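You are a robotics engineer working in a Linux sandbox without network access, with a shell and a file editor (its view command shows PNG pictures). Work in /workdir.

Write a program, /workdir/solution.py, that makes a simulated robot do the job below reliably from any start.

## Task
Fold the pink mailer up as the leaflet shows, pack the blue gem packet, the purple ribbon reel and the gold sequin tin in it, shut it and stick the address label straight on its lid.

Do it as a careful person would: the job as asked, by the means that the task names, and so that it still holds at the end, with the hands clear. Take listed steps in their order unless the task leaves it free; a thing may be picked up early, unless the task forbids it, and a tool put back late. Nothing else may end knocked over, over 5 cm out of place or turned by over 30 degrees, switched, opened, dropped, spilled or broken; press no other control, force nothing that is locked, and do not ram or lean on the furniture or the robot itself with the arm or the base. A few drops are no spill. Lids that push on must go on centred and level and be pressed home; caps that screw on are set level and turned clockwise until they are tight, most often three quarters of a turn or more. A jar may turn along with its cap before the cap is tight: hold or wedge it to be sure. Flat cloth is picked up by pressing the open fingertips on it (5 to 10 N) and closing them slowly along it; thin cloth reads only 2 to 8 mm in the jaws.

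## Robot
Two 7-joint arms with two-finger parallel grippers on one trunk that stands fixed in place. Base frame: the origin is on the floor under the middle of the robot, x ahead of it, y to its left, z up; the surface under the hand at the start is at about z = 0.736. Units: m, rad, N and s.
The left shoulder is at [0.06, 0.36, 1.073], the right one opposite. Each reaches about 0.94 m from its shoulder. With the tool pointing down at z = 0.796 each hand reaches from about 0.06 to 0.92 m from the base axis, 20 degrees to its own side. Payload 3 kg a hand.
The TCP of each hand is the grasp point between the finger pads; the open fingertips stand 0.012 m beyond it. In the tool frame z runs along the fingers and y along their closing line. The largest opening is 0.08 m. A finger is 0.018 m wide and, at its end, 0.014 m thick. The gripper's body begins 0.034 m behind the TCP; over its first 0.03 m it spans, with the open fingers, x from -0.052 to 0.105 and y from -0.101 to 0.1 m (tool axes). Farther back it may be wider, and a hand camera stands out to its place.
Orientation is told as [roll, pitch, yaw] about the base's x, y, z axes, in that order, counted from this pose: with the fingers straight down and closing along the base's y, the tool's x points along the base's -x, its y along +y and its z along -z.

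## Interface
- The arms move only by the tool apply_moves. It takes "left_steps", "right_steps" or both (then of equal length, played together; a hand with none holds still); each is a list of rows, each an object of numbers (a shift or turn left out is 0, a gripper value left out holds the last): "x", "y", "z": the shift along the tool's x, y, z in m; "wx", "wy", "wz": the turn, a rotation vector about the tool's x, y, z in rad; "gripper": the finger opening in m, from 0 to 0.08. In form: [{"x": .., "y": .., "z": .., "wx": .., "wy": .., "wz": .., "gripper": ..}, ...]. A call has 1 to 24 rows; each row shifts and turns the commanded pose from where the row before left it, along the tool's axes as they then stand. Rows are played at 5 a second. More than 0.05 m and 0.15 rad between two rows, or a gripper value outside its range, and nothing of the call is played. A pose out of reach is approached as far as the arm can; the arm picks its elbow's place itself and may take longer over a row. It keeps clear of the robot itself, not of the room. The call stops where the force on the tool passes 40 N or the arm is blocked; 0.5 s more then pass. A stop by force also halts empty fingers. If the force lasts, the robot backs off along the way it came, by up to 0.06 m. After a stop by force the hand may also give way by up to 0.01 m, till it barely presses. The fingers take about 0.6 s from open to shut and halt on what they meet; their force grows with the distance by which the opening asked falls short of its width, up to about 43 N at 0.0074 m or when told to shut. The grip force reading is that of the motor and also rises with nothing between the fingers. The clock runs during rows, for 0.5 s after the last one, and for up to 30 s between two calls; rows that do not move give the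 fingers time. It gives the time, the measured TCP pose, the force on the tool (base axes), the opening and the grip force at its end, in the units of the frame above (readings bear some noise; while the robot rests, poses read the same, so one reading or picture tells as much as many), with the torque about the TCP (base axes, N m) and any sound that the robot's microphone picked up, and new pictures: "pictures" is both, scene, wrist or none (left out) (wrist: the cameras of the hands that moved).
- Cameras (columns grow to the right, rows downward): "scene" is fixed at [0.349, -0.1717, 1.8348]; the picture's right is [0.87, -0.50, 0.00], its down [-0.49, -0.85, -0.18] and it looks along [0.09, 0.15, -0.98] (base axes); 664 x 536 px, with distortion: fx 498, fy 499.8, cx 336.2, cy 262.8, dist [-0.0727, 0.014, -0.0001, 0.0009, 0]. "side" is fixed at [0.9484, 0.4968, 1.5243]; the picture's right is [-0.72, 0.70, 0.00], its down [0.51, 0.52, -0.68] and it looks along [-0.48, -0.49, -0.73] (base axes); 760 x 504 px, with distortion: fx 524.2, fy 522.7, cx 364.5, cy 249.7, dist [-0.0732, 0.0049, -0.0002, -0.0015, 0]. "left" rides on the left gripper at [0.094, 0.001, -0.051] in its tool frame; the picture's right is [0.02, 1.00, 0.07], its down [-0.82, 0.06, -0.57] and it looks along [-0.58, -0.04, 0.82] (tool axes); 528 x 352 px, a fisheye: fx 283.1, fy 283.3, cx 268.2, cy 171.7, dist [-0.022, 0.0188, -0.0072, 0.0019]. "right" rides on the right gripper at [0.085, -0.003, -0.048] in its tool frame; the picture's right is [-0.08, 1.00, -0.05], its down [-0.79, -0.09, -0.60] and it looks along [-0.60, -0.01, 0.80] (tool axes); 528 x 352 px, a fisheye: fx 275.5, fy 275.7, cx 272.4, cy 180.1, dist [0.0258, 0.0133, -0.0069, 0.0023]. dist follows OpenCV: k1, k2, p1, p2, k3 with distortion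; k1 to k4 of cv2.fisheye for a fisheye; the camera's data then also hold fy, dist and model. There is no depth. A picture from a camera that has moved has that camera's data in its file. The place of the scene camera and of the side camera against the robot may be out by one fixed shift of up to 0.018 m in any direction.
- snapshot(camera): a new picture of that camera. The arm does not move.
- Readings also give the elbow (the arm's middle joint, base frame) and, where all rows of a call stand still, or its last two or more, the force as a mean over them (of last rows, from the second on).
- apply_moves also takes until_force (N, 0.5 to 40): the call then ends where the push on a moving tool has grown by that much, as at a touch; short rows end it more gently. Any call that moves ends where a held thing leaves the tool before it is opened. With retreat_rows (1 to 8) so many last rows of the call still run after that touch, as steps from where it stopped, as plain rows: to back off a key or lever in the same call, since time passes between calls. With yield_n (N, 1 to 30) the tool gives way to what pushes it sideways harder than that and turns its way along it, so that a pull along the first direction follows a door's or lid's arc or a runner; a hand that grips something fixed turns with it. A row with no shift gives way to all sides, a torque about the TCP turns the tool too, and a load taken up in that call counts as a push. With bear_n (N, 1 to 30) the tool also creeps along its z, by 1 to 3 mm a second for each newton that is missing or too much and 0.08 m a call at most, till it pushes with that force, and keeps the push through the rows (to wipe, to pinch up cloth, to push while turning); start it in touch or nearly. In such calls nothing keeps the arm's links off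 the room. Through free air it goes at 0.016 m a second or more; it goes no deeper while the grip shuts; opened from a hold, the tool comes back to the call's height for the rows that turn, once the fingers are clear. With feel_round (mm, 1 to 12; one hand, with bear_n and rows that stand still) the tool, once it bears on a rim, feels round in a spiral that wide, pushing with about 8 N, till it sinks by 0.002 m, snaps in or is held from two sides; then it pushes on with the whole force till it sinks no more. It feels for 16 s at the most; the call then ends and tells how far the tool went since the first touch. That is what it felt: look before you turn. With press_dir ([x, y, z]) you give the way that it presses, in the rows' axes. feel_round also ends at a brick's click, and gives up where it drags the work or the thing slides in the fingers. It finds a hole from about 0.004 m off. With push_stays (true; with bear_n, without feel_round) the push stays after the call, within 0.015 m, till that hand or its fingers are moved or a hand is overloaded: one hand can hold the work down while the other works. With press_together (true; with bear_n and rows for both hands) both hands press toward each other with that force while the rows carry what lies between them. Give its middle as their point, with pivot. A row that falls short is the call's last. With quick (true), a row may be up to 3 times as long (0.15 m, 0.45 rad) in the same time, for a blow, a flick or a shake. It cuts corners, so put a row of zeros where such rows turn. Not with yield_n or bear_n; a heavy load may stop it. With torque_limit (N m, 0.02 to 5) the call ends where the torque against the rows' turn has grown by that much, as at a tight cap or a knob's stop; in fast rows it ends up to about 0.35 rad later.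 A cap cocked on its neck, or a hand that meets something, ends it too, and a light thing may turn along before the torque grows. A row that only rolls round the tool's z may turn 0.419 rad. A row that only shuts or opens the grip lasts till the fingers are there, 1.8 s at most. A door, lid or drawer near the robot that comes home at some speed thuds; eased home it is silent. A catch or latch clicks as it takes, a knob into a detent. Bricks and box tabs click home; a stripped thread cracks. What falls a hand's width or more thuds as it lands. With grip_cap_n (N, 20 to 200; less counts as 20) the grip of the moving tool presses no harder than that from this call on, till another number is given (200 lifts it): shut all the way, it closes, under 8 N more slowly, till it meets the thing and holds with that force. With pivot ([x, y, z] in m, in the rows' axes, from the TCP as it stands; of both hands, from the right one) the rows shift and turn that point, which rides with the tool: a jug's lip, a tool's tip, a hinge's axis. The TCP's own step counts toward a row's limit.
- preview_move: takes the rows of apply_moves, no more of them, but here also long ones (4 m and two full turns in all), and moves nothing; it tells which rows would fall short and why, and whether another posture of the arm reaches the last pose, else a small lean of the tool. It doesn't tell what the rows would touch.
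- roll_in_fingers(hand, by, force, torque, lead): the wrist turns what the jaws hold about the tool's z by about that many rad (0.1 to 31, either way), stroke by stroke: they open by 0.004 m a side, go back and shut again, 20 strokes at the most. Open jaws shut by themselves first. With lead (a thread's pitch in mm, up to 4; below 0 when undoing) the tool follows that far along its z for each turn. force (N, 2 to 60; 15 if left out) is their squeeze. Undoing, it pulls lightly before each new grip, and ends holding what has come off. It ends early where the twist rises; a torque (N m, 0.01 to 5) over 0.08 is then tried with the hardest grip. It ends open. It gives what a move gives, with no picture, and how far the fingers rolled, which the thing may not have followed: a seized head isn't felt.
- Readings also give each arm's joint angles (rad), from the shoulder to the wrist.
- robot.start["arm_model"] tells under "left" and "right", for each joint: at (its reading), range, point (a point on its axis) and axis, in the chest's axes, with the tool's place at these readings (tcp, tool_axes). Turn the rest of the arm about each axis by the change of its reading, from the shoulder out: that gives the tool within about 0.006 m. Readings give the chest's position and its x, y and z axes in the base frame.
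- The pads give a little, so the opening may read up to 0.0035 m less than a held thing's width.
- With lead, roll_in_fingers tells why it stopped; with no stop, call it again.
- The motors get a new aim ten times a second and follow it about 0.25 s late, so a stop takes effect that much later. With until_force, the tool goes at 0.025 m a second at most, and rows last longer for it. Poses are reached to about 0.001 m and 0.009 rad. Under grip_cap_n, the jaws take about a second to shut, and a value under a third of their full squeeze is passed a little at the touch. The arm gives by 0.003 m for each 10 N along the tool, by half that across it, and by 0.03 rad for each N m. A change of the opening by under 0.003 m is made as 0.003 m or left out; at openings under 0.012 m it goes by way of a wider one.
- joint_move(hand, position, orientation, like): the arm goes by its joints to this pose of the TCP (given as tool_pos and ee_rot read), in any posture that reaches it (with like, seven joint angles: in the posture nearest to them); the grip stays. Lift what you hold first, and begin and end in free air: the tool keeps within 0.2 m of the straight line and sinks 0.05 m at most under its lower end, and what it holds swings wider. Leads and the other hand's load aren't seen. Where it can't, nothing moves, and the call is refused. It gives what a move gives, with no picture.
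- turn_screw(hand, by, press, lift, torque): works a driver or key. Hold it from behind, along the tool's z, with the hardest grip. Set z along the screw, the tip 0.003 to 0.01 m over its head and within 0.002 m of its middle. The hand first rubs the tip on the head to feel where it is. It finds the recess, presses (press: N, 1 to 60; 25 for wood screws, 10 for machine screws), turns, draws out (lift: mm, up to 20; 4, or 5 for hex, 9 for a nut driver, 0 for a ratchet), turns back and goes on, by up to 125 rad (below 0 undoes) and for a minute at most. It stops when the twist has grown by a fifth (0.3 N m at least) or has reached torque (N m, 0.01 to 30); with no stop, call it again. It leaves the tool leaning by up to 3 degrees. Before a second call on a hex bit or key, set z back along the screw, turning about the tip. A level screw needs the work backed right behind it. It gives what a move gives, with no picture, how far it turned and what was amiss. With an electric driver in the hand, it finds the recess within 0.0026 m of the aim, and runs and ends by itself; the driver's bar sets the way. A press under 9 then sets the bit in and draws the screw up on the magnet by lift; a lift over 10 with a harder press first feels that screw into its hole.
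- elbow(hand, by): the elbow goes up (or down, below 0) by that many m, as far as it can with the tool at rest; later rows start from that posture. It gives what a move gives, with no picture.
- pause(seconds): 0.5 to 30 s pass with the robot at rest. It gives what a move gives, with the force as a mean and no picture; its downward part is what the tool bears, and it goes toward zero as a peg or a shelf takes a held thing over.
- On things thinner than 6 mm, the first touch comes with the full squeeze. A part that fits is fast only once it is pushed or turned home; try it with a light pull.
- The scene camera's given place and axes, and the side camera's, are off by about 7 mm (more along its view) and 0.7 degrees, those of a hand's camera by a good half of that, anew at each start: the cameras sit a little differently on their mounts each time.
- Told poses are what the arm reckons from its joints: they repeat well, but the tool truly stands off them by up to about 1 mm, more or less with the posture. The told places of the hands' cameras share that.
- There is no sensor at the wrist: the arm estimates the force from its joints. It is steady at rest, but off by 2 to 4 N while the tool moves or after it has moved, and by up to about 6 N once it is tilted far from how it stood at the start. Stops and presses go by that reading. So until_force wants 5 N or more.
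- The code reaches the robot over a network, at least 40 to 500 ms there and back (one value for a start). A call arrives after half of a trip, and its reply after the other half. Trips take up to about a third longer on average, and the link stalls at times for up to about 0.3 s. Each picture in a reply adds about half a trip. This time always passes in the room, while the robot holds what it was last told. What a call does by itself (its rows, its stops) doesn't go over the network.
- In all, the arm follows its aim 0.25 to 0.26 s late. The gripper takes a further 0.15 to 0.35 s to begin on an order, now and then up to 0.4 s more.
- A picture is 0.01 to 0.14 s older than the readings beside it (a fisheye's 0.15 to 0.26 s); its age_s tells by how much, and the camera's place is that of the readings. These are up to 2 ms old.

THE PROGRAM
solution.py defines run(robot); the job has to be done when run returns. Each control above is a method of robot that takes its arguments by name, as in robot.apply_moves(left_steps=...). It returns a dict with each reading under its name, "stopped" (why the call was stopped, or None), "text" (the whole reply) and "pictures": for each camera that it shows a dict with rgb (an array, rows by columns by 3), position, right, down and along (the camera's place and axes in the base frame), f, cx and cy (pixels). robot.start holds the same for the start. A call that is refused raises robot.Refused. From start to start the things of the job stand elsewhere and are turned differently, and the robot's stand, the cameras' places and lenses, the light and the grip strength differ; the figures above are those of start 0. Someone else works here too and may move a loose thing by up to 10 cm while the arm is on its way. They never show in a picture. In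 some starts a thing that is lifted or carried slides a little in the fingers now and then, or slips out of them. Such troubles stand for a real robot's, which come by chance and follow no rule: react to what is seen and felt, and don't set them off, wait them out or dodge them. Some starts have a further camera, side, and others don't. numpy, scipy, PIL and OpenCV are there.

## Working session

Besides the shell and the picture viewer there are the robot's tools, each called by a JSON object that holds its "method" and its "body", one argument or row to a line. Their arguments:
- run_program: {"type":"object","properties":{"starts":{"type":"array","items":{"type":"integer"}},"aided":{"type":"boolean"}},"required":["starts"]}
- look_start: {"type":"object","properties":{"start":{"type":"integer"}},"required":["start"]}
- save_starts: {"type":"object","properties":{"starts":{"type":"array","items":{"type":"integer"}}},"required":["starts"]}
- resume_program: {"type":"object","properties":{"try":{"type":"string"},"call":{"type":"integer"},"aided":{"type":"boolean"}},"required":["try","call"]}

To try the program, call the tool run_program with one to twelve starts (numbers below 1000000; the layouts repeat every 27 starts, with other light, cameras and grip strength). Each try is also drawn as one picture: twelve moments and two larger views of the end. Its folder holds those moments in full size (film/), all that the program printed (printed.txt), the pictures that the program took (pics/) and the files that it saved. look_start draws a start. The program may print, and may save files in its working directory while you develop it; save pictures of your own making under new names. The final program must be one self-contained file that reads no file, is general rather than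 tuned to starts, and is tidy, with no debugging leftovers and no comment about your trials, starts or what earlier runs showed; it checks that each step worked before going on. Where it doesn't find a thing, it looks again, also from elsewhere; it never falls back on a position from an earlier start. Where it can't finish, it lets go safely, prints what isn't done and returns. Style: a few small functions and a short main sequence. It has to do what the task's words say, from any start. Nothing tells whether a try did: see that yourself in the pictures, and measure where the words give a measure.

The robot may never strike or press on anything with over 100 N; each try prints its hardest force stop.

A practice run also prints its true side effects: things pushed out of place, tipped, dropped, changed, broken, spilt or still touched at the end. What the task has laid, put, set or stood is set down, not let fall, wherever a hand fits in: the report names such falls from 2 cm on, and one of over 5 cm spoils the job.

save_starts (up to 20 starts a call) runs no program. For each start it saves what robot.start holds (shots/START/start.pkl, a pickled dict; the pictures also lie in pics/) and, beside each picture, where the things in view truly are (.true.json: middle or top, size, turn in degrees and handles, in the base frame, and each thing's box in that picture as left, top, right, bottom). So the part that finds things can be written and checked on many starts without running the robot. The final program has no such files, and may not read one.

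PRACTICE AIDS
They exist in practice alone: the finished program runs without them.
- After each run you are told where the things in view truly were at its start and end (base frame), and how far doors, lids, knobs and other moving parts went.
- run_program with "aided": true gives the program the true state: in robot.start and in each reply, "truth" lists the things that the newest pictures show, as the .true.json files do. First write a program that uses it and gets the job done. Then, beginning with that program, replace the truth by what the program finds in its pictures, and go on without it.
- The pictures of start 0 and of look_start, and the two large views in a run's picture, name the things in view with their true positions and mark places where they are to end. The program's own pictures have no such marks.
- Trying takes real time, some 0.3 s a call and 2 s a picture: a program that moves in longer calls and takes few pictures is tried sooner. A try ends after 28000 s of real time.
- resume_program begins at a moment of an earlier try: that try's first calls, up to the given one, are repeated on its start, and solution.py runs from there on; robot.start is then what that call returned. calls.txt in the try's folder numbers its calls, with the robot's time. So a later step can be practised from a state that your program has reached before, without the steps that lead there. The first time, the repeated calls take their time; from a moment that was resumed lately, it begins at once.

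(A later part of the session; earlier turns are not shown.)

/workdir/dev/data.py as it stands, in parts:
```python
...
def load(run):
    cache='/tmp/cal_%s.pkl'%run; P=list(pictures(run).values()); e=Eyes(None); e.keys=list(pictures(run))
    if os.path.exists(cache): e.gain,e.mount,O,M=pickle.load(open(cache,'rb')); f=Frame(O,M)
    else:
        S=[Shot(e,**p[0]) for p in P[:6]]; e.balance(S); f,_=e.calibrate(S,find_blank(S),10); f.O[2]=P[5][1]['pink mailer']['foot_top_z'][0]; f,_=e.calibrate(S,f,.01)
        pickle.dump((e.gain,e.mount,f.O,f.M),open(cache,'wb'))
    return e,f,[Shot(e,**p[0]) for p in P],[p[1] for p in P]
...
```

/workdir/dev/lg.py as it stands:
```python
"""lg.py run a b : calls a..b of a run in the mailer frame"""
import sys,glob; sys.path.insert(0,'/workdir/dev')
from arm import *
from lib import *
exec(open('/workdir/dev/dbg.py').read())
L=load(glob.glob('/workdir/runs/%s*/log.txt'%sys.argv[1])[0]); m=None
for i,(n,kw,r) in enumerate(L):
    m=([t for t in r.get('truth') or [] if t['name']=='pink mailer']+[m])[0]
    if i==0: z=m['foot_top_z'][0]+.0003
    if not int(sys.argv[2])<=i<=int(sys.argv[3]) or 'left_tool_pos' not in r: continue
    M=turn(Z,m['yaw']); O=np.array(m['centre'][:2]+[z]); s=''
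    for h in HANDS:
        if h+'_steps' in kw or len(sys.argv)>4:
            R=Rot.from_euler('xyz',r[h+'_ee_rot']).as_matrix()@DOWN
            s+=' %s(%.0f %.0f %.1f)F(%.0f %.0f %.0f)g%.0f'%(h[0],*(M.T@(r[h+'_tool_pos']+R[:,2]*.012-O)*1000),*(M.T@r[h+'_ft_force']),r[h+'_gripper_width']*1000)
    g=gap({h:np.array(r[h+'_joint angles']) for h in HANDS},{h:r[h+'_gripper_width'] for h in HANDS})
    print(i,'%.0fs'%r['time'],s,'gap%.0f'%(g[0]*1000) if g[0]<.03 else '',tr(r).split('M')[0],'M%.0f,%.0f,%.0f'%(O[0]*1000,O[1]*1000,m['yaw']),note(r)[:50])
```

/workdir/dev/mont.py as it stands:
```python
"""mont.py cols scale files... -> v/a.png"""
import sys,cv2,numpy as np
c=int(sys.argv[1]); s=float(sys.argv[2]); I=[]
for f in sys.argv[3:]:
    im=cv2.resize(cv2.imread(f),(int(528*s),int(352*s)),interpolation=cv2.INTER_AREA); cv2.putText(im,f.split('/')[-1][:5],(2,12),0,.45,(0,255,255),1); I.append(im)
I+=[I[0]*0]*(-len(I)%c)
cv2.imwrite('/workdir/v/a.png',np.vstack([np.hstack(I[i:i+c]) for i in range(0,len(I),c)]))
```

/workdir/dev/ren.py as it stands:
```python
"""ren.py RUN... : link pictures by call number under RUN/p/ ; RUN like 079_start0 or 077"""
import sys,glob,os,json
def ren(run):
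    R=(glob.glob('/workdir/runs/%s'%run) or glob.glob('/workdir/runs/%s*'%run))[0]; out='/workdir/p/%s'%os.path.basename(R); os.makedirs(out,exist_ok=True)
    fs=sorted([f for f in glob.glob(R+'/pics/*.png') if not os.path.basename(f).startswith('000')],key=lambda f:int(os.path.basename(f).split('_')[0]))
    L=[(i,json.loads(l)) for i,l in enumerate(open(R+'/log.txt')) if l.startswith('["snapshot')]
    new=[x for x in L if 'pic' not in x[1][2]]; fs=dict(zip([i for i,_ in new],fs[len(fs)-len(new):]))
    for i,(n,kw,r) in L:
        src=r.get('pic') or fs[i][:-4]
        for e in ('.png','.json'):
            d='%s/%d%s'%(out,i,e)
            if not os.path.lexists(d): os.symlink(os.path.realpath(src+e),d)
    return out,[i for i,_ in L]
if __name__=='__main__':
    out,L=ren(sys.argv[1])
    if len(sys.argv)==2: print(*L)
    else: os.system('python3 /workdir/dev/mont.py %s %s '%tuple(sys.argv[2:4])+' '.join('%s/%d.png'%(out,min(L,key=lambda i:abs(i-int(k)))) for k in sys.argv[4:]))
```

{"method": "run_program", "body": {
  "starts": [0,10,2,50,11],
  "aided": true
}}

```text
start 0: the program ran to its end; ended at 1217 s after 557 calls; force stops 5, the hardest at 41 N; side effects: none; picture: runs/085_start0/film.png
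truly, at the start (base frame, m): pink mailer middle [0.497, 0.017, 0.738], turned -55.0 degrees; blue gem packet middle [0.398, 0.312, 0.744], turned 179.0 degrees; pink mailer inside top [0.501, 0.019, 0.739], turned -55.0 degrees; purple ribbon reel middle [0.68, 0.342, 0.744], turned -160.0 degrees; gold sequin tin middle [0.426, -0.312, 0.745], turned 132.0 degrees; address label middle [0.43, -0.425, 0.812], turned -87.0 degrees; pink mailer right front ear middle [0.493, -0.117, 0.738], turned to -0.0 degrees (shut 90.0, open 0.0); pink mailer right inner wall middle [0.604, -0.135, 0.738], turned to -0.0 degrees (shut 90.0, open 0.0); pink mailer right wall top middle [0.585, -0.108, 0.738], turned to -0.0 degrees (shut 90.0, open 0.0); pink mailer right outer wall middle [0.566, -0.08, 0.738], turned to -0.0 degrees (shut 90.0, open 0.0); pink mailer front wall middle [0.431, -0.03, 0.738], turned to 0.0 degrees (shut 90.0, open 0.0); label feeder middle [0.478, -0.422, 0.774], turned -87.0 degrees; pink mailer right back ear middle [0.625, -0.025, 0.738], turned to 0.0 degrees (shut 90.0, open 0.0); pink mailer left lid wing middle [0.573, 0.192, 0.738], turned to 0.0 degrees (shut 90.0, open 0.0); pink mailer left back ear middle [0.502, 0.151, 0.738], turned to 0.0 degrees (shut 90.0, open 0.0); pink mailer lid middle [0.63, 0.11, 0.738], turned to -0.0 degrees (shut 90.0, open 0.0)
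truly, at the end (base frame, m): pink mailer middle [0.489, 0.05, 0.738], turned -91.0 degrees; blue gem packet middle [0.493, 0.021, 0.747], turned 180.0 degrees; pink mailer inside top [0.493, 0.05, 0.739], turned -91.0 degrees; purple ribbon reel middle [0.489, 0.075, 0.747], turned -162.0 degrees; gold sequin tin middle [0.481, 0.025, 0.764], turned -154.0 degrees; address label middle [0.49, 0.034, 0.798], turned -90.0 degrees; label feeder middle [0.478, -0.422, 0.774], turned -87.0 degrees; pink mailer right wall top middle [0.487, -0.035, 0.799], turned to 87.9 degrees (shut 90.0, open 0.0); pink mailer left wall top middle [0.491, 0.135, 0.799], turned to 89.3 degrees (shut 90.0, open 0.0); pink mailer right outer wall middle [0.487, -0.039, 0.769], turned to 89.5 degrees (shut 90.0, open 0.0); pink mailer left outer wall middle [0.491, 0.139, 0.769], turned to 89.5 degrees (shut 90.0, open 0.0); pink mailer right back ear middle [0.516, -0.036, 0.767], turned to 89.5 degrees (shut 90.0, open 0.0); pink mailer left back ear middle [0.52, 0.134, 0.767], turned to 89.5 degrees (shut 90.0, open 0.0); pink mailer right inner wall middle [0.487, -0.031, 0.769], turned to 91.4 degrees (shut 90.0, open 0.0); pink mailer left lid wing middle [0.493, 0.126, 0.774], turned to 92.6 degrees (shut 90.0, open 0.0); pink mailer left inner wall middle [0.491, 0.131, 0.769], turned to 90.1 degrees (shut 90.0, open 0.0)
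truly, parts that move: pink mailer right front ear turns from 90 (shut) to 0 (open) degrees: -0 at the start, -60.5 to 151.5 on the way, 89.4 at the end; pink mailer right inner wall turns from 90 (shut) to 0 (open) degrees: -0 at the start, -0 to 140.4 on the way, 91.4 at the end; pink mailer right wall top turns from 90 (shut) to 0 (open) degrees: -0 at the start, -2.3 to 88.7 on the way, 87.9 at the end; pink mailer right outer wall turns from 90 (shut) to 0 (open) degrees: -0 at the start, -0.4 to 90.5 on the way, 89.5 at the end; pink mailer front wall turns from 90 (shut) to 0 (open) degrees: 0 at the start, 0 to 155.5 on the way, 89.3 at the end; pink mailer right back ear turns from 90 (shut) to 0 (open) degrees: 0 at the start, 0 to 150.3 on the way, 89.5 at the end; pink mailer left lid wing turns from 90 (shut) to 0 (open) degrees: 0 at the start, 0 to 156.1 on the way, 92.6 at the end; pink mailer left back ear turns from 90 (shut) to 0 (open) degrees: 0 at the start, 0 to 149.3 on the way, 89.5 at the end

# survey @0: 
# room @29: goal[0.48  0.045]|gem packet w44.0|>[0.43 0.38]|[!44 stopped in row 17 (left hand): the force on the tool passed its limit at 40 N (the reading] down3.0|drag13-35 1.9 1.6|
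# F @72: pry-0.4 e0 F=18|pry-0.4 e2 F=43| F=17|fold F=149 lfe=-33 rfe=-33 18N|> F=93|
# ears r @98: pry-0.1 e0 rbe=26|pry-0.1 e2 rbe=51| rbe=22|fold rbe=150 3N|> rbe=90|sweep F=86 rfe=152|> rfe=90|
# ears l @129: pry-0.2 e0 lbe=25|pry-0.2 e2 lbe=49| lbe=21|fold lbe=149 2N|> lbe=89|sweep lfe=151|> lfe=90|
# B @160: pry-0.4 e0 rt=14 ri=14|pry-0.4 e0 ri=33| rt=1 ri=12|up B=55 9N|hold B=83|trim B=90|trim|<204 0,2,-0.9>
# side r @204: fold ro=5 rt=11 ri=132 4N|> ri=72|up w2.8 ro=1 rt=-2 ri=21 5N|rest ro=54 ri=44|<222 ro46/54>
# roll r @222: in ro=90 rt=5 ri=90|down lbe=92 ri=118 4N|[!229 left tool] [!241 left tool] [!246 stopped in row 4 (right hand): the force on the tool passed its limit at 40 N (the reading] [!248 stopped in row 1 (right hand): the force on the tool passed its limit at 40 N (the reading] z19.2 lbe=89 rt=70 ri=104|[!254 stopped in row 7 (right hand): the force on the tool passed its limit at 40 N (the reading] [!259 heard: click] z17.4 rt=89 ri=92|anchor|
# side l @274: pry-0.1 e1 lt=13 li=15|pry-0.1 e2 li=35| lt=1 li=14|fold lo=5 lt=11 li=132 1N|> li=72|up w2.8 lo=84 lt=-2 li=22 2N|rest lo=47 li=45|
# roll l @305: in lo=90 lt=5 li=91|down li=117 3N|[!313 left tool] [!318 left tool] z19.4 lt=71 li=104|[!342 heard: click | stopped in row 1 (left hand): the force on the tool passed its limit at 41 ] z17.5 lt=90 li=90|anchor F=89|
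# gem @362: gem packet w44.0|down1.7|
# rib @389: ribbon reel w54.8|down2.5|
# seq @415: sequin tin w42.4|down6.9|
# wing l @442: wing lid=-7 lw=156|> lw=93|<457 -1,2,0.5>
# wing r @463: <470 -0,2,-0.3>wing rw=160|> rw=95|<480 0,2,-0.8>
# tuck @480: bent lid=-17 tuck=82|> lid=-4 tuck=48|[!487 right hand out of reach, approached as far as the arm can: row 4 (row 4: the arm would mee] <491 0,2,-0.4>
# shut @491: over tuck=85| lid=12 tuck=112| lid=29 tuck=117 7N| lid=57 6N| lid=80 tuck=100 13N|[!499 left tool] press lid=92 tuck=88|press|
# label @509: w0.40|
END [0.489, 0.05, 0.738] -91.0 ('cket', [29, 5, 9], 0) ('reel', [-25, 0, 9], 0) (' tin', [25, -8, 26], 0) ('abel', [16, 1, 60], 3) 1.0 rw=95

start 10: the program ran to its end; ended at 1551 s after 601 calls; force stops 2, the hardest at 40 N; side effects: none; picture: runs/085_start10/film.png
truly, at the start (base frame, m): pink mailer middle [0.619, -0.013, 0.736], turned 63.0 degrees; blue gem packet middle [0.46, 0.301, 0.742], turned 180.0 degrees; pink mailer inside top [0.616, -0.011, 0.738], turned 63.0 degrees; purple ribbon reel middle [0.699, 0.274, 0.742], turned -104.0 degrees; gold sequin tin middle [0.539, -0.262, 0.742], turned -31.0 degrees; address label middle [0.578, -0.371, 0.81], turned -83.0 degrees; label feeder middle [0.626, -0.365, 0.772], turned -83.0 degrees; pink mailer left front ear middle [0.643, -0.145, 0.736], turned to -0.0 degrees (shut 90.0, open 0.0); pink mailer left inner wall middle [0.536, -0.179, 0.736], turned to -0.0 degrees (shut 90.0, open 0.0); pink mailer left wall top middle [0.551, -0.15, 0.736], turned to -0.0 degrees (shut 90.0, open 0.0); pink mailer left outer wall middle [0.566, -0.12, 0.736], turned to -0.0 degrees (shut 90.0, open 0.0); pink mailer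 right lid wing middle [0.519, 0.149, 0.736], turned to 0.0 degrees (shut 90.0, open 0.0); pink mailer front wall middle [0.692, -0.05, 0.736], turned to 0.0 degrees (shut 90.0, open 0.0); pink mailer right back ear middle [0.596, 0.119, 0.736], turned to 0.0 degrees (shut 90.0, open 0.0); pink mailer tuck flap middle [0.406, 0.094, 0.736], turned to -0.0 degrees (shut 90.0, open 0.0); pink mailer left back ear middle [0.499, -0.073, 0.736], turned to 0.0 degrees (shut 90.0, open 0.0)
truly, at the end (base frame, m): pink mailer middle [0.571, 0.129, 0.736], turned -93.0 degrees; blue gem packet middle [0.575, 0.099, 0.745], turned 180.0 degrees; pink mailer inside top [0.575, 0.129, 0.738], turned -93.0 degrees; purple ribbon reel middle [0.569, 0.158, 0.745], turned -107.0 degrees; gold sequin tin middle [0.568, 0.105, 0.76], turned 26.0 degrees; address label middle [0.569, 0.1, 0.797], turned -93.0 degrees; pink mailer left wall top middle [0.576, 0.215, 0.797], turned to 89.1 degrees (shut 90.0, open 0.0); label feeder middle [0.626, -0.365, 0.772], turned -83.0 degrees; pink mailer left front ear middle [0.547, 0.216, 0.766], turned to 89.5 degrees (shut 90.0, open 0.0); pink mailer left outer wall middle [0.576, 0.218, 0.767], turned to 89.5 degrees (shut 90.0, open 0.0); pink mailer left lid wing middle [0.577, 0.205, 0.773], turned to 93.9 degrees (shut 90.0, open 0.0); pink mailer left inner wall middle [0.576, 0.211, 0.768], turned to 90.2 degrees (shut 90.0, open 0.0); pink mailer left back ear middle [0.604, 0.213, 0.765], turned to 89.5 degrees (shut 90.0, open 0.0); pink mailer lid middle [0.572, 0.129, 0.795], turned to 91.5 degrees (shut 90.0, open 0.0); pink mailer front wall middle [0.52, 0.132, 0.766], turned to 89.3 degrees (shut 90.0, open 0.0); pink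 mailer tuck flap middle [0.523, 0.132, 0.766], turned to 88.1 degrees (shut 90.0, open 0.0)
truly, parts that move: pink mailer left front ear turns from 90 (shut) to 0 (open) degrees: -0 at the start, -52.2 to 158.3 on the way, 89.5 at the end; pink mailer left inner wall turns from 90 (shut) to 0 (open) degrees: -0 at the start, -0.1 to 141.3 on the way, 90.2 at the end; pink mailer left wall top turns from 90 (shut) to 0 (open) degrees: -0 at the start, -2.3 to 90.8 on the way, 89.1 at the end; pink mailer left outer wall turns from 90 (shut) to 0 (open) degrees: -0 at the start, -0 to 90.5 on the way, 89.5 at the end; pink mailer right lid wing turns from 90 (shut) to 0 (open) degrees: 0 at the start, -1.4 to 154.1 on the way, 91.1 at the end; pink mailer front wall turns from 90 (shut) to 0 (open) degrees: 0 at the start, 0 to 153 on the way, 89.3 at the end; pink mailer right back ear turns from 90 (shut) to 0 (open) degrees: 0 at the start, 0 to 148.9 on the way, 89.5 at the end; pink mailer tuck flap turns from 90 (shut) to 0 (open) degrees: -0 at the start, -0 to 113.7 on the way, 88.1 at the end

# survey @0: 
# room @29: goal[0.56 0.12]|gem packet w45.2|>[0.46 0.45]|down3.1|ribbon reel w49.6|>[0.74 0.38]|down2.5|drag-5-65 2.2 1.3|drag67-88 2.2 1.1|
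# F @114: pry-0.3 e0 F=18|pry0.1 e0|pry0.1 e3 F=45| F=20|fold F=148 lfe=-30 rfe=-30 16N|> F=92|
# ears r @157: pry-0.5 e0 rbe=25|pry-0.5 e1 rbe=50| rbe=22|fold rbe=149 2N|> rbe=89|sweep F=84 rfe=156|> rfe=92|
# ears l @187: pry0.2 e0 lbe=26|pry0.2 e0 lbe=51| lbe=23|fold lbe=152 3N|> lbe=90|sweep lfe=158|> lfe=94|
# B @216: pry-0.5 e0 rt=14 ri=14|pry-0.5 e0 ri=29| rt=4 ri=11|up B=44 11N|hold B=79|trim B=91 lbe=95|trim B=86|
# side r @257: fold ro=7 rt=16 ri=128 3N|> ri=72|up w2.8 ro=1 rt=2 ri=16 4N|rest ro=54 ri=40|<274 ri23/40>
# roll r @274: in B=90 lbe=98 ro=90 rt=10 ri=85|down ri=111 5N|[!281 left tool] [!286 left tool] [!294 left tool] z19.3 lbe=90 rt=70|[!312 heard: click] z17.1 rt=90 ri=91|anchor F=89|
# side l @326: pry0.3 e0 lt=14 li=15|pry0.3 e0 li=33| lt=1 li=13|fold lo=6 lt=10 li=134 2N|> li=75|up w2.8 lo=86 lt=-2 li=19 5N|rest lo=48 li=44|
# roll l @355: in lo=90 lt=5 li=90|down li=117 6N|[!364 left tool] [!373 left tool] z20.0 lfe=90 lt=71 li=106|[!387 heard: click] z17.8 lt=91 li=90|anchor|
# gem @412: gem packet w45.4|down1.8|
# rib @438: ribbon reel w49.6|down2.3|[!455 stopped in row 1 (left hand): the force on the tool passed its limit at 40 N (the readings] 
# seq @465: sequin tin w45.8|down5.4|
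# wing l @491: wing lid=-6 lw=158|> lw=94|
# wing r @511: wing rw=154|> rw=91|
# tuck @526: bent lid=-17 tuck=82|> lid=-4 tuck=48|
# shut @537: over tuck=86| lid=16 tuck=111| lid=30 7N| lid=59 9N| lid=82 tuck=97 8N|press lid=92 tuck=88|press|
# label @555: w0.40|
END [0.571, 0.129, 0.736] -93.0 ('cket', [30, 6, 9], 0) ('reel', [-29, -4, 9], 0) (' tin', [24, -2, 24], 0) ('abel', [29, 0, 61], 3) 0.0 lw=94

start 2: the program ran to its end; ended at 1251 s after 602 calls; force stops 2, the hardest at 42 N; side effects: none; picture: runs/085_start2/film.png
truly, at the start (base frame, m): pink mailer middle [0.506, -0.231, 0.746], turned 161.0 degrees; blue gem packet middle [0.562, 0.224, 0.752], turned 79.0 degrees; pink mailer inside top [0.505, -0.235, 0.747], turned 161.0 degrees; purple ribbon reel middle [0.425, -0.556, 0.752], turned 132.0 degrees; gold sequin tin middle [0.519, 0.124, 0.753], turned 39.0 degrees; address label middle [0.528, -0.514, 0.819], turned -91.0 degrees; pink mailer tuck flap middle [0.429, -0.457, 0.746], turned to -0.0 degrees (shut 90.0, open 0.0); pink mailer lid middle [0.454, -0.385, 0.746], turned to -0.0 degrees (shut 90.0, open 0.0); label feeder middle [0.576, -0.515, 0.782], turned -91.0 degrees; pink mailer right lid wing middle [0.36, -0.353, 0.746], turned to 0.0 degrees (shut 90.0, open 0.0); pink mailer left lid wing middle [0.548, -0.417, 0.746], turned to 0.0 degrees (shut 90.0, open 0.0); pink mailer back wall middle [0.48, -0.309, 0.746], turned to -0.0 degrees (shut 90.0, open 0.0); pink mailer right back ear middle [0.378, -0.273, 0.746], turned to 0.0 degrees (shut 90.0, open 0.0); pink mailer left back ear middle [0.582, -0.342, 0.746], turned to 0.0 degrees (shut 90.0, open 0.0); pink mailer front wall middle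 [0.532, -0.154, 0.746], turned to 0.0 degrees (shut 90.0, open 0.0); pink mailer left front ear middle [0.633, -0.189, 0.746], turned to -0.0 degrees (shut 90.0, open 0.0)
truly, at the end (base frame, m): pink mailer middle [0.504, 0.058, 0.746], turned -96.0 degrees; blue gem packet middle [0.504, 0.024, 0.755], turned -6.0 degrees; pink mailer inside top [0.508, 0.058, 0.747], turned -96.0 degrees; purple ribbon reel middle [0.503, 0.086, 0.755], turned 126.0 degrees; gold sequin tin middle [0.495, 0.039, 0.771], turned 34.0 degrees; address label middle [0.498, 0.03, 0.806], turned -97.0 degrees; pink mailer left wall top middle [0.513, 0.143, 0.807], turned to 90.3 degrees (shut 90.0, open 0.0); pink mailer right wall top middle [0.495, -0.027, 0.807], turned to 87.6 degrees (shut 90.0, open 0.0); pink mailer left outer wall middle [0.513, 0.146, 0.776], turned to 89.5 degrees (shut 90.0, open 0.0); label feeder middle [0.576, -0.515, 0.782], turned -91.0 degrees; pink mailer left front ear middle [0.483, 0.146, 0.775], turned to 89.4 degrees (shut 90.0, open 0.0); pink mailer left inner wall middle [0.512, 0.139, 0.777], turned to 89.0 degrees (shut 90.0, open 0.0); pink mailer left lid wing middle [0.513, 0.133, 0.782], turned to 93.3 degrees (shut 90.0, open 0.0); pink mailer left back ear middle [0.541, 0.14, 0.774], turned to 89.5 degrees (shut 90.0, open 0.0); pink mailer right outer wall middle [0.495, -0.03, 0.776], turned to 89.5 degrees (shut 90.0, open 0.0); pink mailer right back ear middle [0.523, -0.029, 0.774], turned to 89.5 degrees (shut 90.0, open 0.0)
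truly, parts that move: pink mailer tuck flap turns from 90 (shut) to 0 (open) degrees: -0 at the start, -0 to 114.5 on the way, 88.1 at the end; pink mailer lid turns from 90 (shut) to 0 (open) degrees: -0 at the start, -17.5 to 91.5 on the way, 91.5 at the end; pink mailer right lid wing turns from 90 (shut) to 0 (open) degrees: 0 at the start, -1.4 to 158.4 on the way, 94.3 at the end; pink mailer left lid wing turns from 90 (shut) to 0 (open) degrees: 0 at the start, 0 to 158 on the way, 93.3 at the end; pink mailer back wall turns from 90 (shut) to 0 (open) degrees: -0 at the start, -0 to 91.2 on the way, 91.1 at the end; pink mailer right back ear turns from 90 (shut) to 0 (open) degrees: 0 at the start, 0 to 150.4 on the way, 89.5 at the end; pink mailer left back ear turns from 90 (shut) to 0 (open) degrees: 0 at the start, -0.1 to 148.9 on the way, 89.5 at the end; pink mailer front wall turns from 90 (shut) to 0 (open) degrees: 0 at the start, 0 to 154.3 on the way, 89.3 at the end

# survey @0: 
# room @32: goal[0.5   0.045]|gem packet w39.6|>[0.56 0.38]|down2.9|sequin tin w49.9|>[0.49 0.38]|down2.6|drag50+20 1.9 2.1|drag-67+89 1.5 2.1|
# F @123: pry0.4 e0 F=19|pry0.4 e2 F=44| F=18|fold F=148 lfe=-31 rfe=-31 18N|> F=92|
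# ears r @150: pry0.2 e0 rbe=24|pry0.2 e2 rbe=49| rbe=21|fold rbe=150 1N|> rbe=89|sweep F=84 rfe=152|> rfe=90|
# ears l @182: pry-0.5 e0 lbe=24|pry-0.5 e1 lbe=48| lbe=21|fold lbe=149 3N|> lbe=89|sweep lfe=151|> lfe=90|
# B @213: pry0.0 e0 rt=13 ri=15|pry0.0 e0 ri=34| rt=1 ri=13|up B=55 8N|hold B=85|
# side r @246: fold ro=6 rt=11 ri=134 1N|> ri=73|up w3.0 ro=1 rt=-2 ri=21 5N|rest ro=47 ri=44|
# roll r @264: in lbe=94 ro=90 rt=5 ri=90|down ri=117 4N|[!273 left tool] [!288 stopped in row 7 (right hand): the force on the tool passed its limit at 42 N (the reading] z19.4 lbe=89 rt=75 ri=97|z19.9 rt=70 ri=105|[!306 stopped in row 3 (right hand): the force on the tool passed its limit at 40 N (the reading] z19.8|[!321 heard: click] z17.7 rt=89 ri=92|anchor F=89|
# side l @336: pry-0.5 e0 lt=14 li=14|pry-0.5 e0 li=32| lt=1 li=12|fold lo=6 lt=12 li=133 2N|> li=72|up w3.0 lo=86 lt=-2 li=20 5N|rest lo=48 li=44|
# roll l @365: in lo=90 lt=5 li=90|down li=117 4N|[!373 left tool] [!384 left tool] [!387 heard: click] z17.2 lt=92 li=88|anchor B=89|
# gem @412: gem packet w39.6|down1.7|
# rib @438: ribbon reel w51.1|down2.8|
# seq @464: sequin tin w49.9|down6.8|
# wing l @491: wing lid=-6 lw=158|> lw=94|<506 -2,1,0.1>
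# wing r @511: wing rw=158|> rw=94|
# tuck @526: bent lid=-16 tuck=82|> lid=-4 tuck=48|
# shut @537: over tuck=87| lid=18 tuck=112| lid=29 8N| lid=59 8N| lid=82 tuck=97 8N|[!545 left tool] press lid=91 tuck=88|press|
# label @555: w0.20|
END [0.504, 0.058, 0.746] -96.0 ('cket', [34, 4, 9], 0) ('reel', [-28, -4, 9], 0) (' tin', [20, -7, 25], 0) ('abel', [28, -3, 60], 3) -1.0 lw=93 rw=94

start 50: the program ran to its end; ended at 1190 s after 560 calls; force stops 0; side effects: none; picture: runs/085_start50/film.png
truly, at the start (base frame, m): pink mailer middle [0.573, 0.062, 0.749], turned -37.0 degrees; blue gem packet middle [0.681, 0.338, 0.755], turned -20.0 degrees; pink mailer inside top [0.575, 0.065, 0.75], turned -37.0 degrees; purple ribbon reel middle [0.501, -0.261, 0.755], turned 35.0 degrees; gold sequin tin middle [0.543, 0.379, 0.755], turned 124.0 degrees; address label middle [0.724, -0.194, 0.823], turned -112.0 degrees; pink mailer left inner wall middle [0.424, 0.174, 0.749], turned to -0.0 degrees (shut 90.0, open 0.0); pink mailer left wall top middle [0.451, 0.154, 0.749], turned to -0.0 degrees (shut 90.0, open 0.0); pink mailer left back ear middle [0.535, 0.191, 0.749], turned to 0.0 degrees (shut 90.0, open 0.0); pink mailer left outer wall middle [0.478, 0.134, 0.749], turned to -0.0 degrees (shut 90.0, open 0.0); pink mailer left lid wing middle [0.591, 0.252, 0.749], turned to 0.0 degrees (shut 90.0, open 0.0); pink mailer right front ear middle [0.611, -0.067, 0.749], turned to -0.0 degrees (shut 90.0, open 0.0); pink mailer front wall middle [0.524, -0.003, 0.749], turned to 0.0 degrees (shut 90.0, open 0.0); pink mailer left front ear middle [0.439, 0.062, 0.749], turned to -0.0 degrees (shut 90.0, open 0.0); pink mailer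 back wall middle [0.622, 0.128, 0.749], turned to -0.0 degrees (shut 90.0, open 0.0); pink mailer right outer wall middle [0.668, -0.009, 0.749], turned to -0.0 degrees (shut 90.0, open 0.0)
truly, at the end (base frame, m): pink mailer middle [0.56, 0.096, 0.749], turned -92.0 degrees; blue gem packet middle [0.564, 0.063, 0.758], turned -2.0 degrees; pink mailer inside top [0.564, 0.096, 0.75], turned -92.0 degrees; purple ribbon reel middle [0.557, 0.122, 0.758], turned 26.0 degrees; gold sequin tin middle [0.559, 0.069, 0.773], turned 122.0 degrees; address label middle [0.724, -0.194, 0.823], turned -112.0 degrees; pink mailer left wall top middle [0.563, 0.181, 0.81], turned to 89.5 degrees (shut 90.0, open 0.0); pink mailer left outer wall middle [0.563, 0.184, 0.78], turned to 89.5 degrees (shut 90.0, open 0.0); pink mailer left front ear middle [0.534, 0.182, 0.778], turned to 89.4 degrees (shut 90.0, open 0.0); pink mailer left lid wing middle [0.564, 0.171, 0.786], turned to 94.2 degrees (shut 90.0, open 0.0); pink mailer left inner wall middle [0.563, 0.177, 0.78], turned to 89.8 degrees (shut 90.0, open 0.0); pink mailer left back ear middle [0.592, 0.18, 0.778], turned to 89.4 degrees (shut 90.0, open 0.0); label feeder middle [0.768, -0.212, 0.785], turned -112.0 degrees; pink mailer lid middle [0.561, 0.096, 0.808], turned to 91.5 degrees (shut 90.0, open 0.0); pink mailer right wall top middle [0.558, 0.011, 0.81], turned to 88.8 degrees (shut 90.0, open 0.0); pink mailer tuck flap middle [0.512, 0.097, 0.78], turned to 88.1 degrees (shut 90.0, open 0.0)
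truly, parts that move: pink mailer left inner wall turns from 90 (shut) to 0 (open) degrees: -0 at the start, -0 to 138.6 on the way, 89.8 at the end; pink mailer left wall top turns from 90 (shut) to 0 (open) degrees: -0 at the start, -0 to 90.6 on the way, 89.5 at the end; pink mailer left back ear turns from 90 (shut) to 0 (open) degrees: 0 at the start, 0 to 150.1 on the way, 89.4 at the end; pink mailer left outer wall turns from 90 (shut) to 0 (open) degrees: -0 at the start, -0.3 to 90.5 on the way, 89.5 at the end; pink mailer left lid wing turns from 90 (shut) to 0 (open) degrees: 0 at the start, 0 to 157.4 on the way, 94.2 at the end; pink mailer right front ear turns from 90 (shut) to 0 (open) degrees: -0 at the start, -51.3 to 152.9 on the way, 89.4 at the end; pink mailer front wall turns from 90 (shut) to 0 (open) degrees: 0 at the start, 0 to 152.8 on the way, 90 at the end; pink mailer left front ear turns from 90 (shut) to 0 (open) degrees: -0 at the start, -51.3 to 151.3 on the way, 89.4 at the end
d=91 tuck=88|press F=90|
# label @508: [!516 the right forearm leant on something, up to 54 N | stopped in row 13 (right hand): the arm] [!517 the right forearm leant on something, up to 35 N | hardest press of base, trunk or arm so ] [!518 hardest press of base, trunk or arm so far: 35 N] [!519 hardest press of base, trunk or arm so far: 35 N] [!520 hardest press of base, trunk or arm so far: 35 N] [!521 hardest press of base, trunk or arm so far: 35 N] w0.30|[!522 hardest press of base, trunk or arm so far: 35 N] [!525 hardest press of base, trunk or arm so far: 35 N] [!528 hardest press of base, trunk or arm so far: 35 N] [!531 the right forearm leant on something, up to 52 N | hardest press of base, trunk or arm so ] [!532 the right forearm leant on something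, up to 28 N | hardest press of base, trunk or arm so ] [!533 hardest press of base, trunk or arm so far: 35 N] [!534 hardest press of base, trunk or arm so far: 35 N] [!535 hardest press of base, trunk or arm so far: 35 N] [!536 hardest press of base, trunk or arm so far: 35 N] w0.00|[!537 hardest press of base, trunk or arm so far: 35 N] [!540 hardest press of base, trunk or arm so far: 35 N] [!543 hardest press of base, trunk or arm so far: 35 N] [!546 the right forearm leant on something, up to 55 N | hardest press of base, trunk or arm so ] [!547 the right forearm leant on something, up to 30 N | hardest press of base, trunk or arm so ] [!548 hardest press of base, trunk or arm so far: 35 N] [!549 hardest press of base, trunk or arm so far: 35 N] [!550 hardest press of base, trunk or arm so far: 35 N] [!551 the right forearm leant on something, up to 27 N | hardest press of base, trunk or arm so ] w0.00|[!552 the right forearm leant on something, up to 26 N | hardest press of base, trunk or arm so ] Not done: labelling it; the step 'take_label' has failed three times.
[!555 the right forearm leant on something, up to 27 N | hardest press of base, trunk or arm so ] [!556 the right forearm leant on something, up to 27 N | hardest press of base, trunk or arm so ] [!557 the right forearm leant on something, up to 26 N | hardest press of base, trunk or arm so ] [!558 the right forearm leant on something, up to 36 N | hardest press of base, trunk or arm so ] [!559 the right forearm leant on something, up to 14 N | hardest press of base, trunk or arm so ] 
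END [0.56, 0.096, 0.749] -92.0 ('cket', [33, 5, 9], 0) ('reel', [-26, -4, 9], 0) (' tin', [27, 0, 24], 0) ('abel', [284, 174, 74], 0) -20.0 lw=94

start 11: the program ran to its end; ended at 1388 s after 582 calls; force stops 0; side effects: none; picture: runs/085_start11/film.png
truly, at the start (base frame, m): pink mailer middle [0.454, -0.038, 0.743], turned -133.0 degrees; blue gem packet middle [0.533, 0.221, 0.75], turned 127.0 degrees; pink mailer inside top [0.457, -0.041, 0.744], turned -133.0 degrees; purple ribbon reel middle [0.364, -0.334, 0.75], turned 108.0 degrees; gold sequin tin middle [0.418, 0.139, 0.75], turned 69.0 degrees; address label middle [0.5, -0.435, 0.817], turned -95.0 degrees; pink mailer left inner wall middle [0.581, 0.098, 0.743], turned to -0.0 degrees (shut 90.0, open 0.0); pink mailer left wall top middle [0.559, 0.074, 0.743], turned to -0.0 degrees (shut 90.0, open 0.0); mailer leaflet middle [0.795, -0.009, 0.874], turned -83.0 degrees; pink mailer left outer wall middle [0.536, 0.049, 0.743], turned to -0.0 degrees (shut 90.0, open 0.0); label feeder middle [0.548, -0.439, 0.779], turned -95.0 degrees; pink mailer left front ear middle [0.469, 0.096, 0.743], turned to -0.0 degrees (shut 90.0, open 0.0); pink mailer left back ear middle [0.587, -0.014, 0.743], turned to 0.0 degrees (shut 90.0, open 0.0); pink mailer tuck flap middle [0.629, -0.201, 0.743], turned to -0.0 degrees (shut 90.0, open 0.0); pink mailer right lid wing middle [0.506, -0.221, 0.743], turned to 0.0 degrees (shut 90.0, open 0.0); pink mailer lid middle [0.573, -0.149, 0.743], turned to -0.0 degrees (shut 90.0, open 0.0)
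truly, at the end (base frame, m): pink mailer middle [0.426, 0.029, 0.743], turned -93.0 degrees; blue gem packet middle [0.426, 0.001, 0.753], turned 178.0 degrees; pink mailer inside top [0.43, 0.029, 0.744], turned -93.0 degrees; purple ribbon reel middle [0.427, 0.057, 0.753], turned 105.0 degrees; gold sequin tin middle [0.42, 0.006, 0.77], turned 66.0 degrees; address label middle [0.425, -0.005, 0.803], turned -90.0 degrees; label feeder middle [0.548, -0.439, 0.779], turned -95.0 degrees; pink mailer right wall top middle [0.421, -0.056, 0.804], turned to 88.1 degrees (shut 90.0, open 0.0); pink mailer right back ear middle [0.45, -0.058, 0.772], turned to 89.5 degrees (shut 90.0, open 0.0); pink mailer right outer wall middle [0.421, -0.06, 0.774], turned to 89.5 degrees (shut 90.0, open 0.0); pink mailer right lid wing middle [0.423, -0.048, 0.779], turned to 90.9 degrees (shut 90.0, open 0.0); pink mailer right inner wall middle [0.421, -0.052, 0.774], turned to 91.2 degrees (shut 90.0, open 0.0); pink mailer left wall top middle [0.43, 0.114, 0.804], turned to 89.2 degrees (shut 90.0, open 0.0); pink mailer right front ear middle [0.392, -0.055, 0.772], turned to 89.4 degrees (shut 90.0, open 0.0); pink mailer left back ear middle [0.458, 0.112, 0.772], turned to 89.5 degrees (shut 90.0, open 0.0); pink mailer left outer wall middle [0.43, 0.117, 0.774], turned to 89.5 degrees (shut 90.0, open 0.0)
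truly, parts that move: pink mailer left inner wall turns from 90 (shut) to 0 (open) degrees: -0 at the start, -0.1 to 141.4 on the way, 90.1 at the end; pink mailer left wall top turns from 90 (shut) to 0 (open) degrees: -0 at the start, -2.3 to 90.6 on the way, 89.2 at the end; pink mailer left outer wall turns from 90 (shut) to 0 (open) degrees: -0 at the start, -0 to 90.5 on the way, 89.5 at the end; pink mailer left front ear turns from 90 (shut) to 0 (open) degrees: -0 at the start, -57.4 to 150.5 on the way, 89.4 at the end; pink mailer left back ear turns from 90 (shut) to 0 (open) degrees: 0 at the start, -0.1 to 149.2 on the way, 89.5 at the end; pink mailer tuck flap turns from 90 (shut) to 0 (open) degrees: -0 at the start, -1.2 to 117.6 on the way, 88.1 at the end; pink mailer right lid wing turns from 90 (shut) to 0 (open) degrees: 0 at the start, -1.4 to 153.2 on the way, 90.9 at the end; pink mailer lid turns from 90 (shut) to 0 (open) degrees: -0 at the start, -17.3 to 91.5 on the way, 91.5 at the end

# survey @0: 
# room @31: goal[0.42 0.03]|gem packet w45.6|>[0.61 0.3 ]|down3.2|sequin tin w48.1|>[0.43 0.36]|down3.1|drag-21+43 1.7 1.8|
# F @98: pry0.1 e0 F=25|pry0.1 e2 F=49| F=21|fold F=149 lfe=-34 rfe=-34 18N|> F=92|
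# ears r @124: pry0.2 e0 rbe=24|pry0.2 e2 rbe=49| rbe=22|fold rbe=150 2N|> rbe=90|sweep F=86 rfe=150|> rfe=89|
# ears l @155: pry-0.1 e0 lbe=26|pry-0.1 e1 lbe=50| lbe=22|fold lbe=149 2N|> lbe=89|sweep lfe=150|> lfe=89|
# B @185: pry0.1 e1 rt=14 ri=15|pry0.1 e1 ri=33| rt=1 ri=13|up B=52 10N|hold B=84|trim B=90|trim|
# side r @228: fold ro=6 rt=11 ri=132 2N|> ri=73|up w2.9 lbe=93 ro=1 rt=-2 ri=21 4N|rest ro=47 ri=45|
# roll r @246: in ro=90 rt=5 ri=90|down ri=118 2N|[!254 left tool] [!256 left tool] [!257 left tool] [!262 left tool] [!265 left tool] z19.7 lbe=89 rt=70 ri=108|[!284 heard: click] z17.7 rt=89 ri=91|anchor|
# side l @299: pry-0.3 e0 lt=13 li=15|pry-0.3 e0 li=33| lt=1 li=13|fold lo=7 lt=11 li=132 4N|> li=73|up w2.9 lo=86 lt=-2 li=20 4N|rest lo=48 li=43|
# roll l @328: in lo=90 lt=5 li=90|down li=117 3N|[!336 left tool] [!340 left tool] [!345 left tool] z19.7 lt=70 li=108|z19.5|[!373 heard: click] z17.3 lt=91 li=90|anchor|
# gem @394: gem packet w45.6|down1.3|
# rib @420: ribbon reel w51.3|down4.1|
# seq @446: sequin tin w48.3|down7.5|
# wing l @472: wing lid=-7 lw=157|> lw=94|<487 -1,2,-0.3><492 -0,2,0.2>
# wing r @492: <498 0,2,-0.0>wing rw=153|> rw=91|<507 -0,2,0.2>
# tuck @507: bent lid=-17 tuck=82|> lid=-4 tuck=48|[!514 right hand out of reach, approached as far as the arm can: row 4 (row 4: the arm would mee] <518 0,2,-0.8>
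# shut @518: over tuck=88| lid=14 tuck=114| lid=29 6N| lid=59 7N| lid=81 tuck=99 14N|press lid=87 tuck=93|press F=90 lid=92 tuck=88|
# label @537: w0.30|
END [0.426, 0.029, 0.743] -93.0 ('cket', [28, 1, 10], 0) ('reel', [-28, 0, 10], 0) (' tin', [23, -5, 27], 0) ('abel', [34, 1, 60], 3) 3.0 lw=94
```

```bash
cd /workdir
python3 dev/lg.py 085_start0 43 46 | cut -c1-110; python3 dev/lg.py 085_start10 453 457 | cut -c1-70; python3 - <<'E'
import json
def show(run,i):
    n,kw,r=json.loads(open('/workdir/runs/%s/log.txt'%run).readlines()[i])
    print(run,i,{k:(len(v) if isinstance(v,list) else v) for k,v in kw.items()},[l for l in r['text'].split('\n') if not l.startswith(('time:','left_','right_','chest'))],r['right_tool_pos'],r['right_elbow'],r['right_joint angles'])
show('085_start0',44); show('085_start10',455); show('085_start0',487); show('085_start50',516)
E
python3 dev/ren.py 085_start50 2 0.9 512 515
```

```text
43 64s  l(-336 154 26.0)F(-1 0 -0)g44    M497,17,-55 
44 68s  l(-336 153 4.2)F(1 1 -1)g44    M497,17,-55 stopped in row 17 (left hand): the force on the to
45 70s  l(-336 153 4.2)F(1 0 -0)g51    M497,17,-55 
46 72s  l(-337 154 116.1)F(0 0 1)g51    M497,17,-55 
453 1166s  l(-27 -4 40.8)F(0 -1 1)g50  F=89 B=89 lfe=90 lbe=89 Lo=90 L
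454 1170s  l(-27 -4 17.9)F(-2 -3 5)g50  F=89 B=89 lfe=89 rfe=89 lbe=89
455 1172s  l(-26 -4 18.0)F(-1 -0 -0)g56  F=89 B=89 lfe=89 rfe=89 lbe=8
456 1175s  l(-26 -4 18.0)F(-1 -1 -0)g56  F=89 B=89 lfe=89 rfe=89 lbe=8
457 1176s  l(-25 -5 129.8)F(0 -1 -0)g56  F=89 B=89 lfe=89 lbe=89 Lo=90
085_start0 44 {'left_steps': 17, 'until_force': 6} ["left joints allow a turn about the tool's z of: [4.538, -2.967]", 'stops so far: 1, the hardest at 40 N', 'stopped in row 17 (left hand): the force on the tool passed its limit at 40 N (the readings are from after the stop); the commanded pose is now the measured one'] [0.5203, -0.2808, 1.0393] [0.0761, -0.348, 1.3989] [0.031, -0.202, 0.134, 2.382, 0.033, 0.963, 0.145]
085_start10 455 {'left_steps': 8, 'grip_cap_n': 200} ["left joints allow a turn about the tool's z of: [4.712, -2.443]", 'stops so far: 2, the hardest at 40 N', 'stopped in row 1 (left hand): the force on the tool passed its limit at 40 N (the readings are from after the stop); the commanded pose is now the measured one'] [0.52, -0.2005, 1.0399] [0.096, -0.3551, 1.3979] [0.49, -0.148, -0.152, 2.323, -0.03, 0.963, 0.356]
085_start0 487 {'right_steps': 4} ['right hand out of reach, approached as far as the arm can: row 4 (row 4: the arm would meet the other arm; short by 0.005 m and 0.0 rad)', "right joints allow a turn about the tool's z of: [0.0, 0.0]", 'stops so far: 5, the hardest at 41 N'] [0.463, 0.0184, 0.9605] [0.015, -0.171, 1.3361] [2.241, 0.564, -1.468, 2.436, -0.976, 0.175, 0.358]
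085_start50 516 {'right_steps': 13} ["right joints allow a turn about the tool's z of: [2.618, -4.538]", 'the right forearm leant on something, up to 54 N', 'stops so far: 1', 'stopped in row 13 (right hand): the arm was blocked (forearm on something outside); the commanded pose is now the measured one'] [0.6836, -0.2236, 0.8914] [0.279, -0.403, 1.3119] [-0.38, 0.52, 0.522, 2.037, 1.213, 0.576, -0.62]
```

```bash
cd /workdir && ls runs/085_start50/film | tail -5; python3 - <<'E'
import cv2,glob,numpy as np
f=sorted(glob.glob('/workdir/runs/085_start50/film/*'))[-2:]
I=[cv2.imread(x) for x in f]; print([i.shape for i in I])
cv2.imwrite('/workdir/v/b.png',np.hstack([cv2.resize(i,(int(i.shape[1]*400/i.shape[0]),400),interpolation=cv2.INTER_AREA) for i in I]))
import json
for i,l in enumerate(open('/workdir/runs/085_start50/log.txt')):
    n,kw,r=json.loads(l)
    if i in (513,516,517,521,531,552,555,558,559,560) and 'right_tool_pos' in r: print(i,r['right_tool_pos'],r['right_elbow'],r['right_joint angles'])
for c in ('scene','side'):
    for s in (50,23):
        for x in glob.glob('/workdir/runs/0[78]*_start%d/pics/000_%s.json'%(s,c))[:1]: print(c,s,json.load(open(x))['position'])
E
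```

```text
07_540s.png
08_747s.png
09_876s.png
10_1027s.png
11_1190s.png
[(400, 640, 3), (400, 640, 3)]
513 [0.7208, -0.1364, 0.9141] [0.3339, -0.2118, 1.17] [0.548, 1.018, -0.201, 0.901, -0.246, 1.677, 0.819]
516 [0.6836, -0.2236, 0.8914] [0.279, -0.403, 1.3119] [-0.38, 0.52, 0.522, 2.037, 1.213, 0.576, -0.62]
517 [0.6889, -0.2099, 0.8616] [0.2991, -0.3989, 1.292] [-0.319, 0.602, 0.48, 1.986, 1.307, 0.579, -0.73]
521 [0.6939, -0.2014, 0.8896] [0.2901, -0.3973, 1.3019] [-0.328, 0.56, 0.494, 1.988, 1.311, 0.616, -0.688]
531 [0.6848, -0.2211, 0.8919] [0.2791, -0.401, 1.3119] [-0.372, 0.52, 0.527, 2.032, 1.133, 0.555, -0.541]
552 [0.6939, -0.198, 0.8917] [0.2902, -0.4098, 1.2988] [-0.407, 0.583, 0.585, 1.991, 1.267, 0.579, -0.682]
555 [0.6938, -0.198, 0.8917] [0.2902, -0.4098, 1.2988] [-0.407, 0.583, 0.585, 1.991, 1.267, 0.579, -0.682]
558 [0.6923, -0.1963, 0.8923] [0.2901, -0.4091, 1.3] [-0.403, 0.581, 0.586, 1.991, 1.264, 0.583, -0.67]
559 [0.5206, -0.2818, 1.0393] [0.073, -0.328, 1.398] [-0.269, -0.222, 0.424, 2.381, 0.11, 0.967, 0.089]
560 [0.5207, -0.2826, 1.0393] [0.077, -0.3558, 1.3991] [0.155, -0.201, 0.012, 2.382, 0.002, 0.963, 0.171]
scene 50 [0.4356, 0.1506, 1.7903]
scene 23 [0.3068, -0.0996, 1.7461]
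side 50 [-0.0361, 1.3252, 1.7437]
side 23 [0.2088, 1.0416, 1.5652]
```

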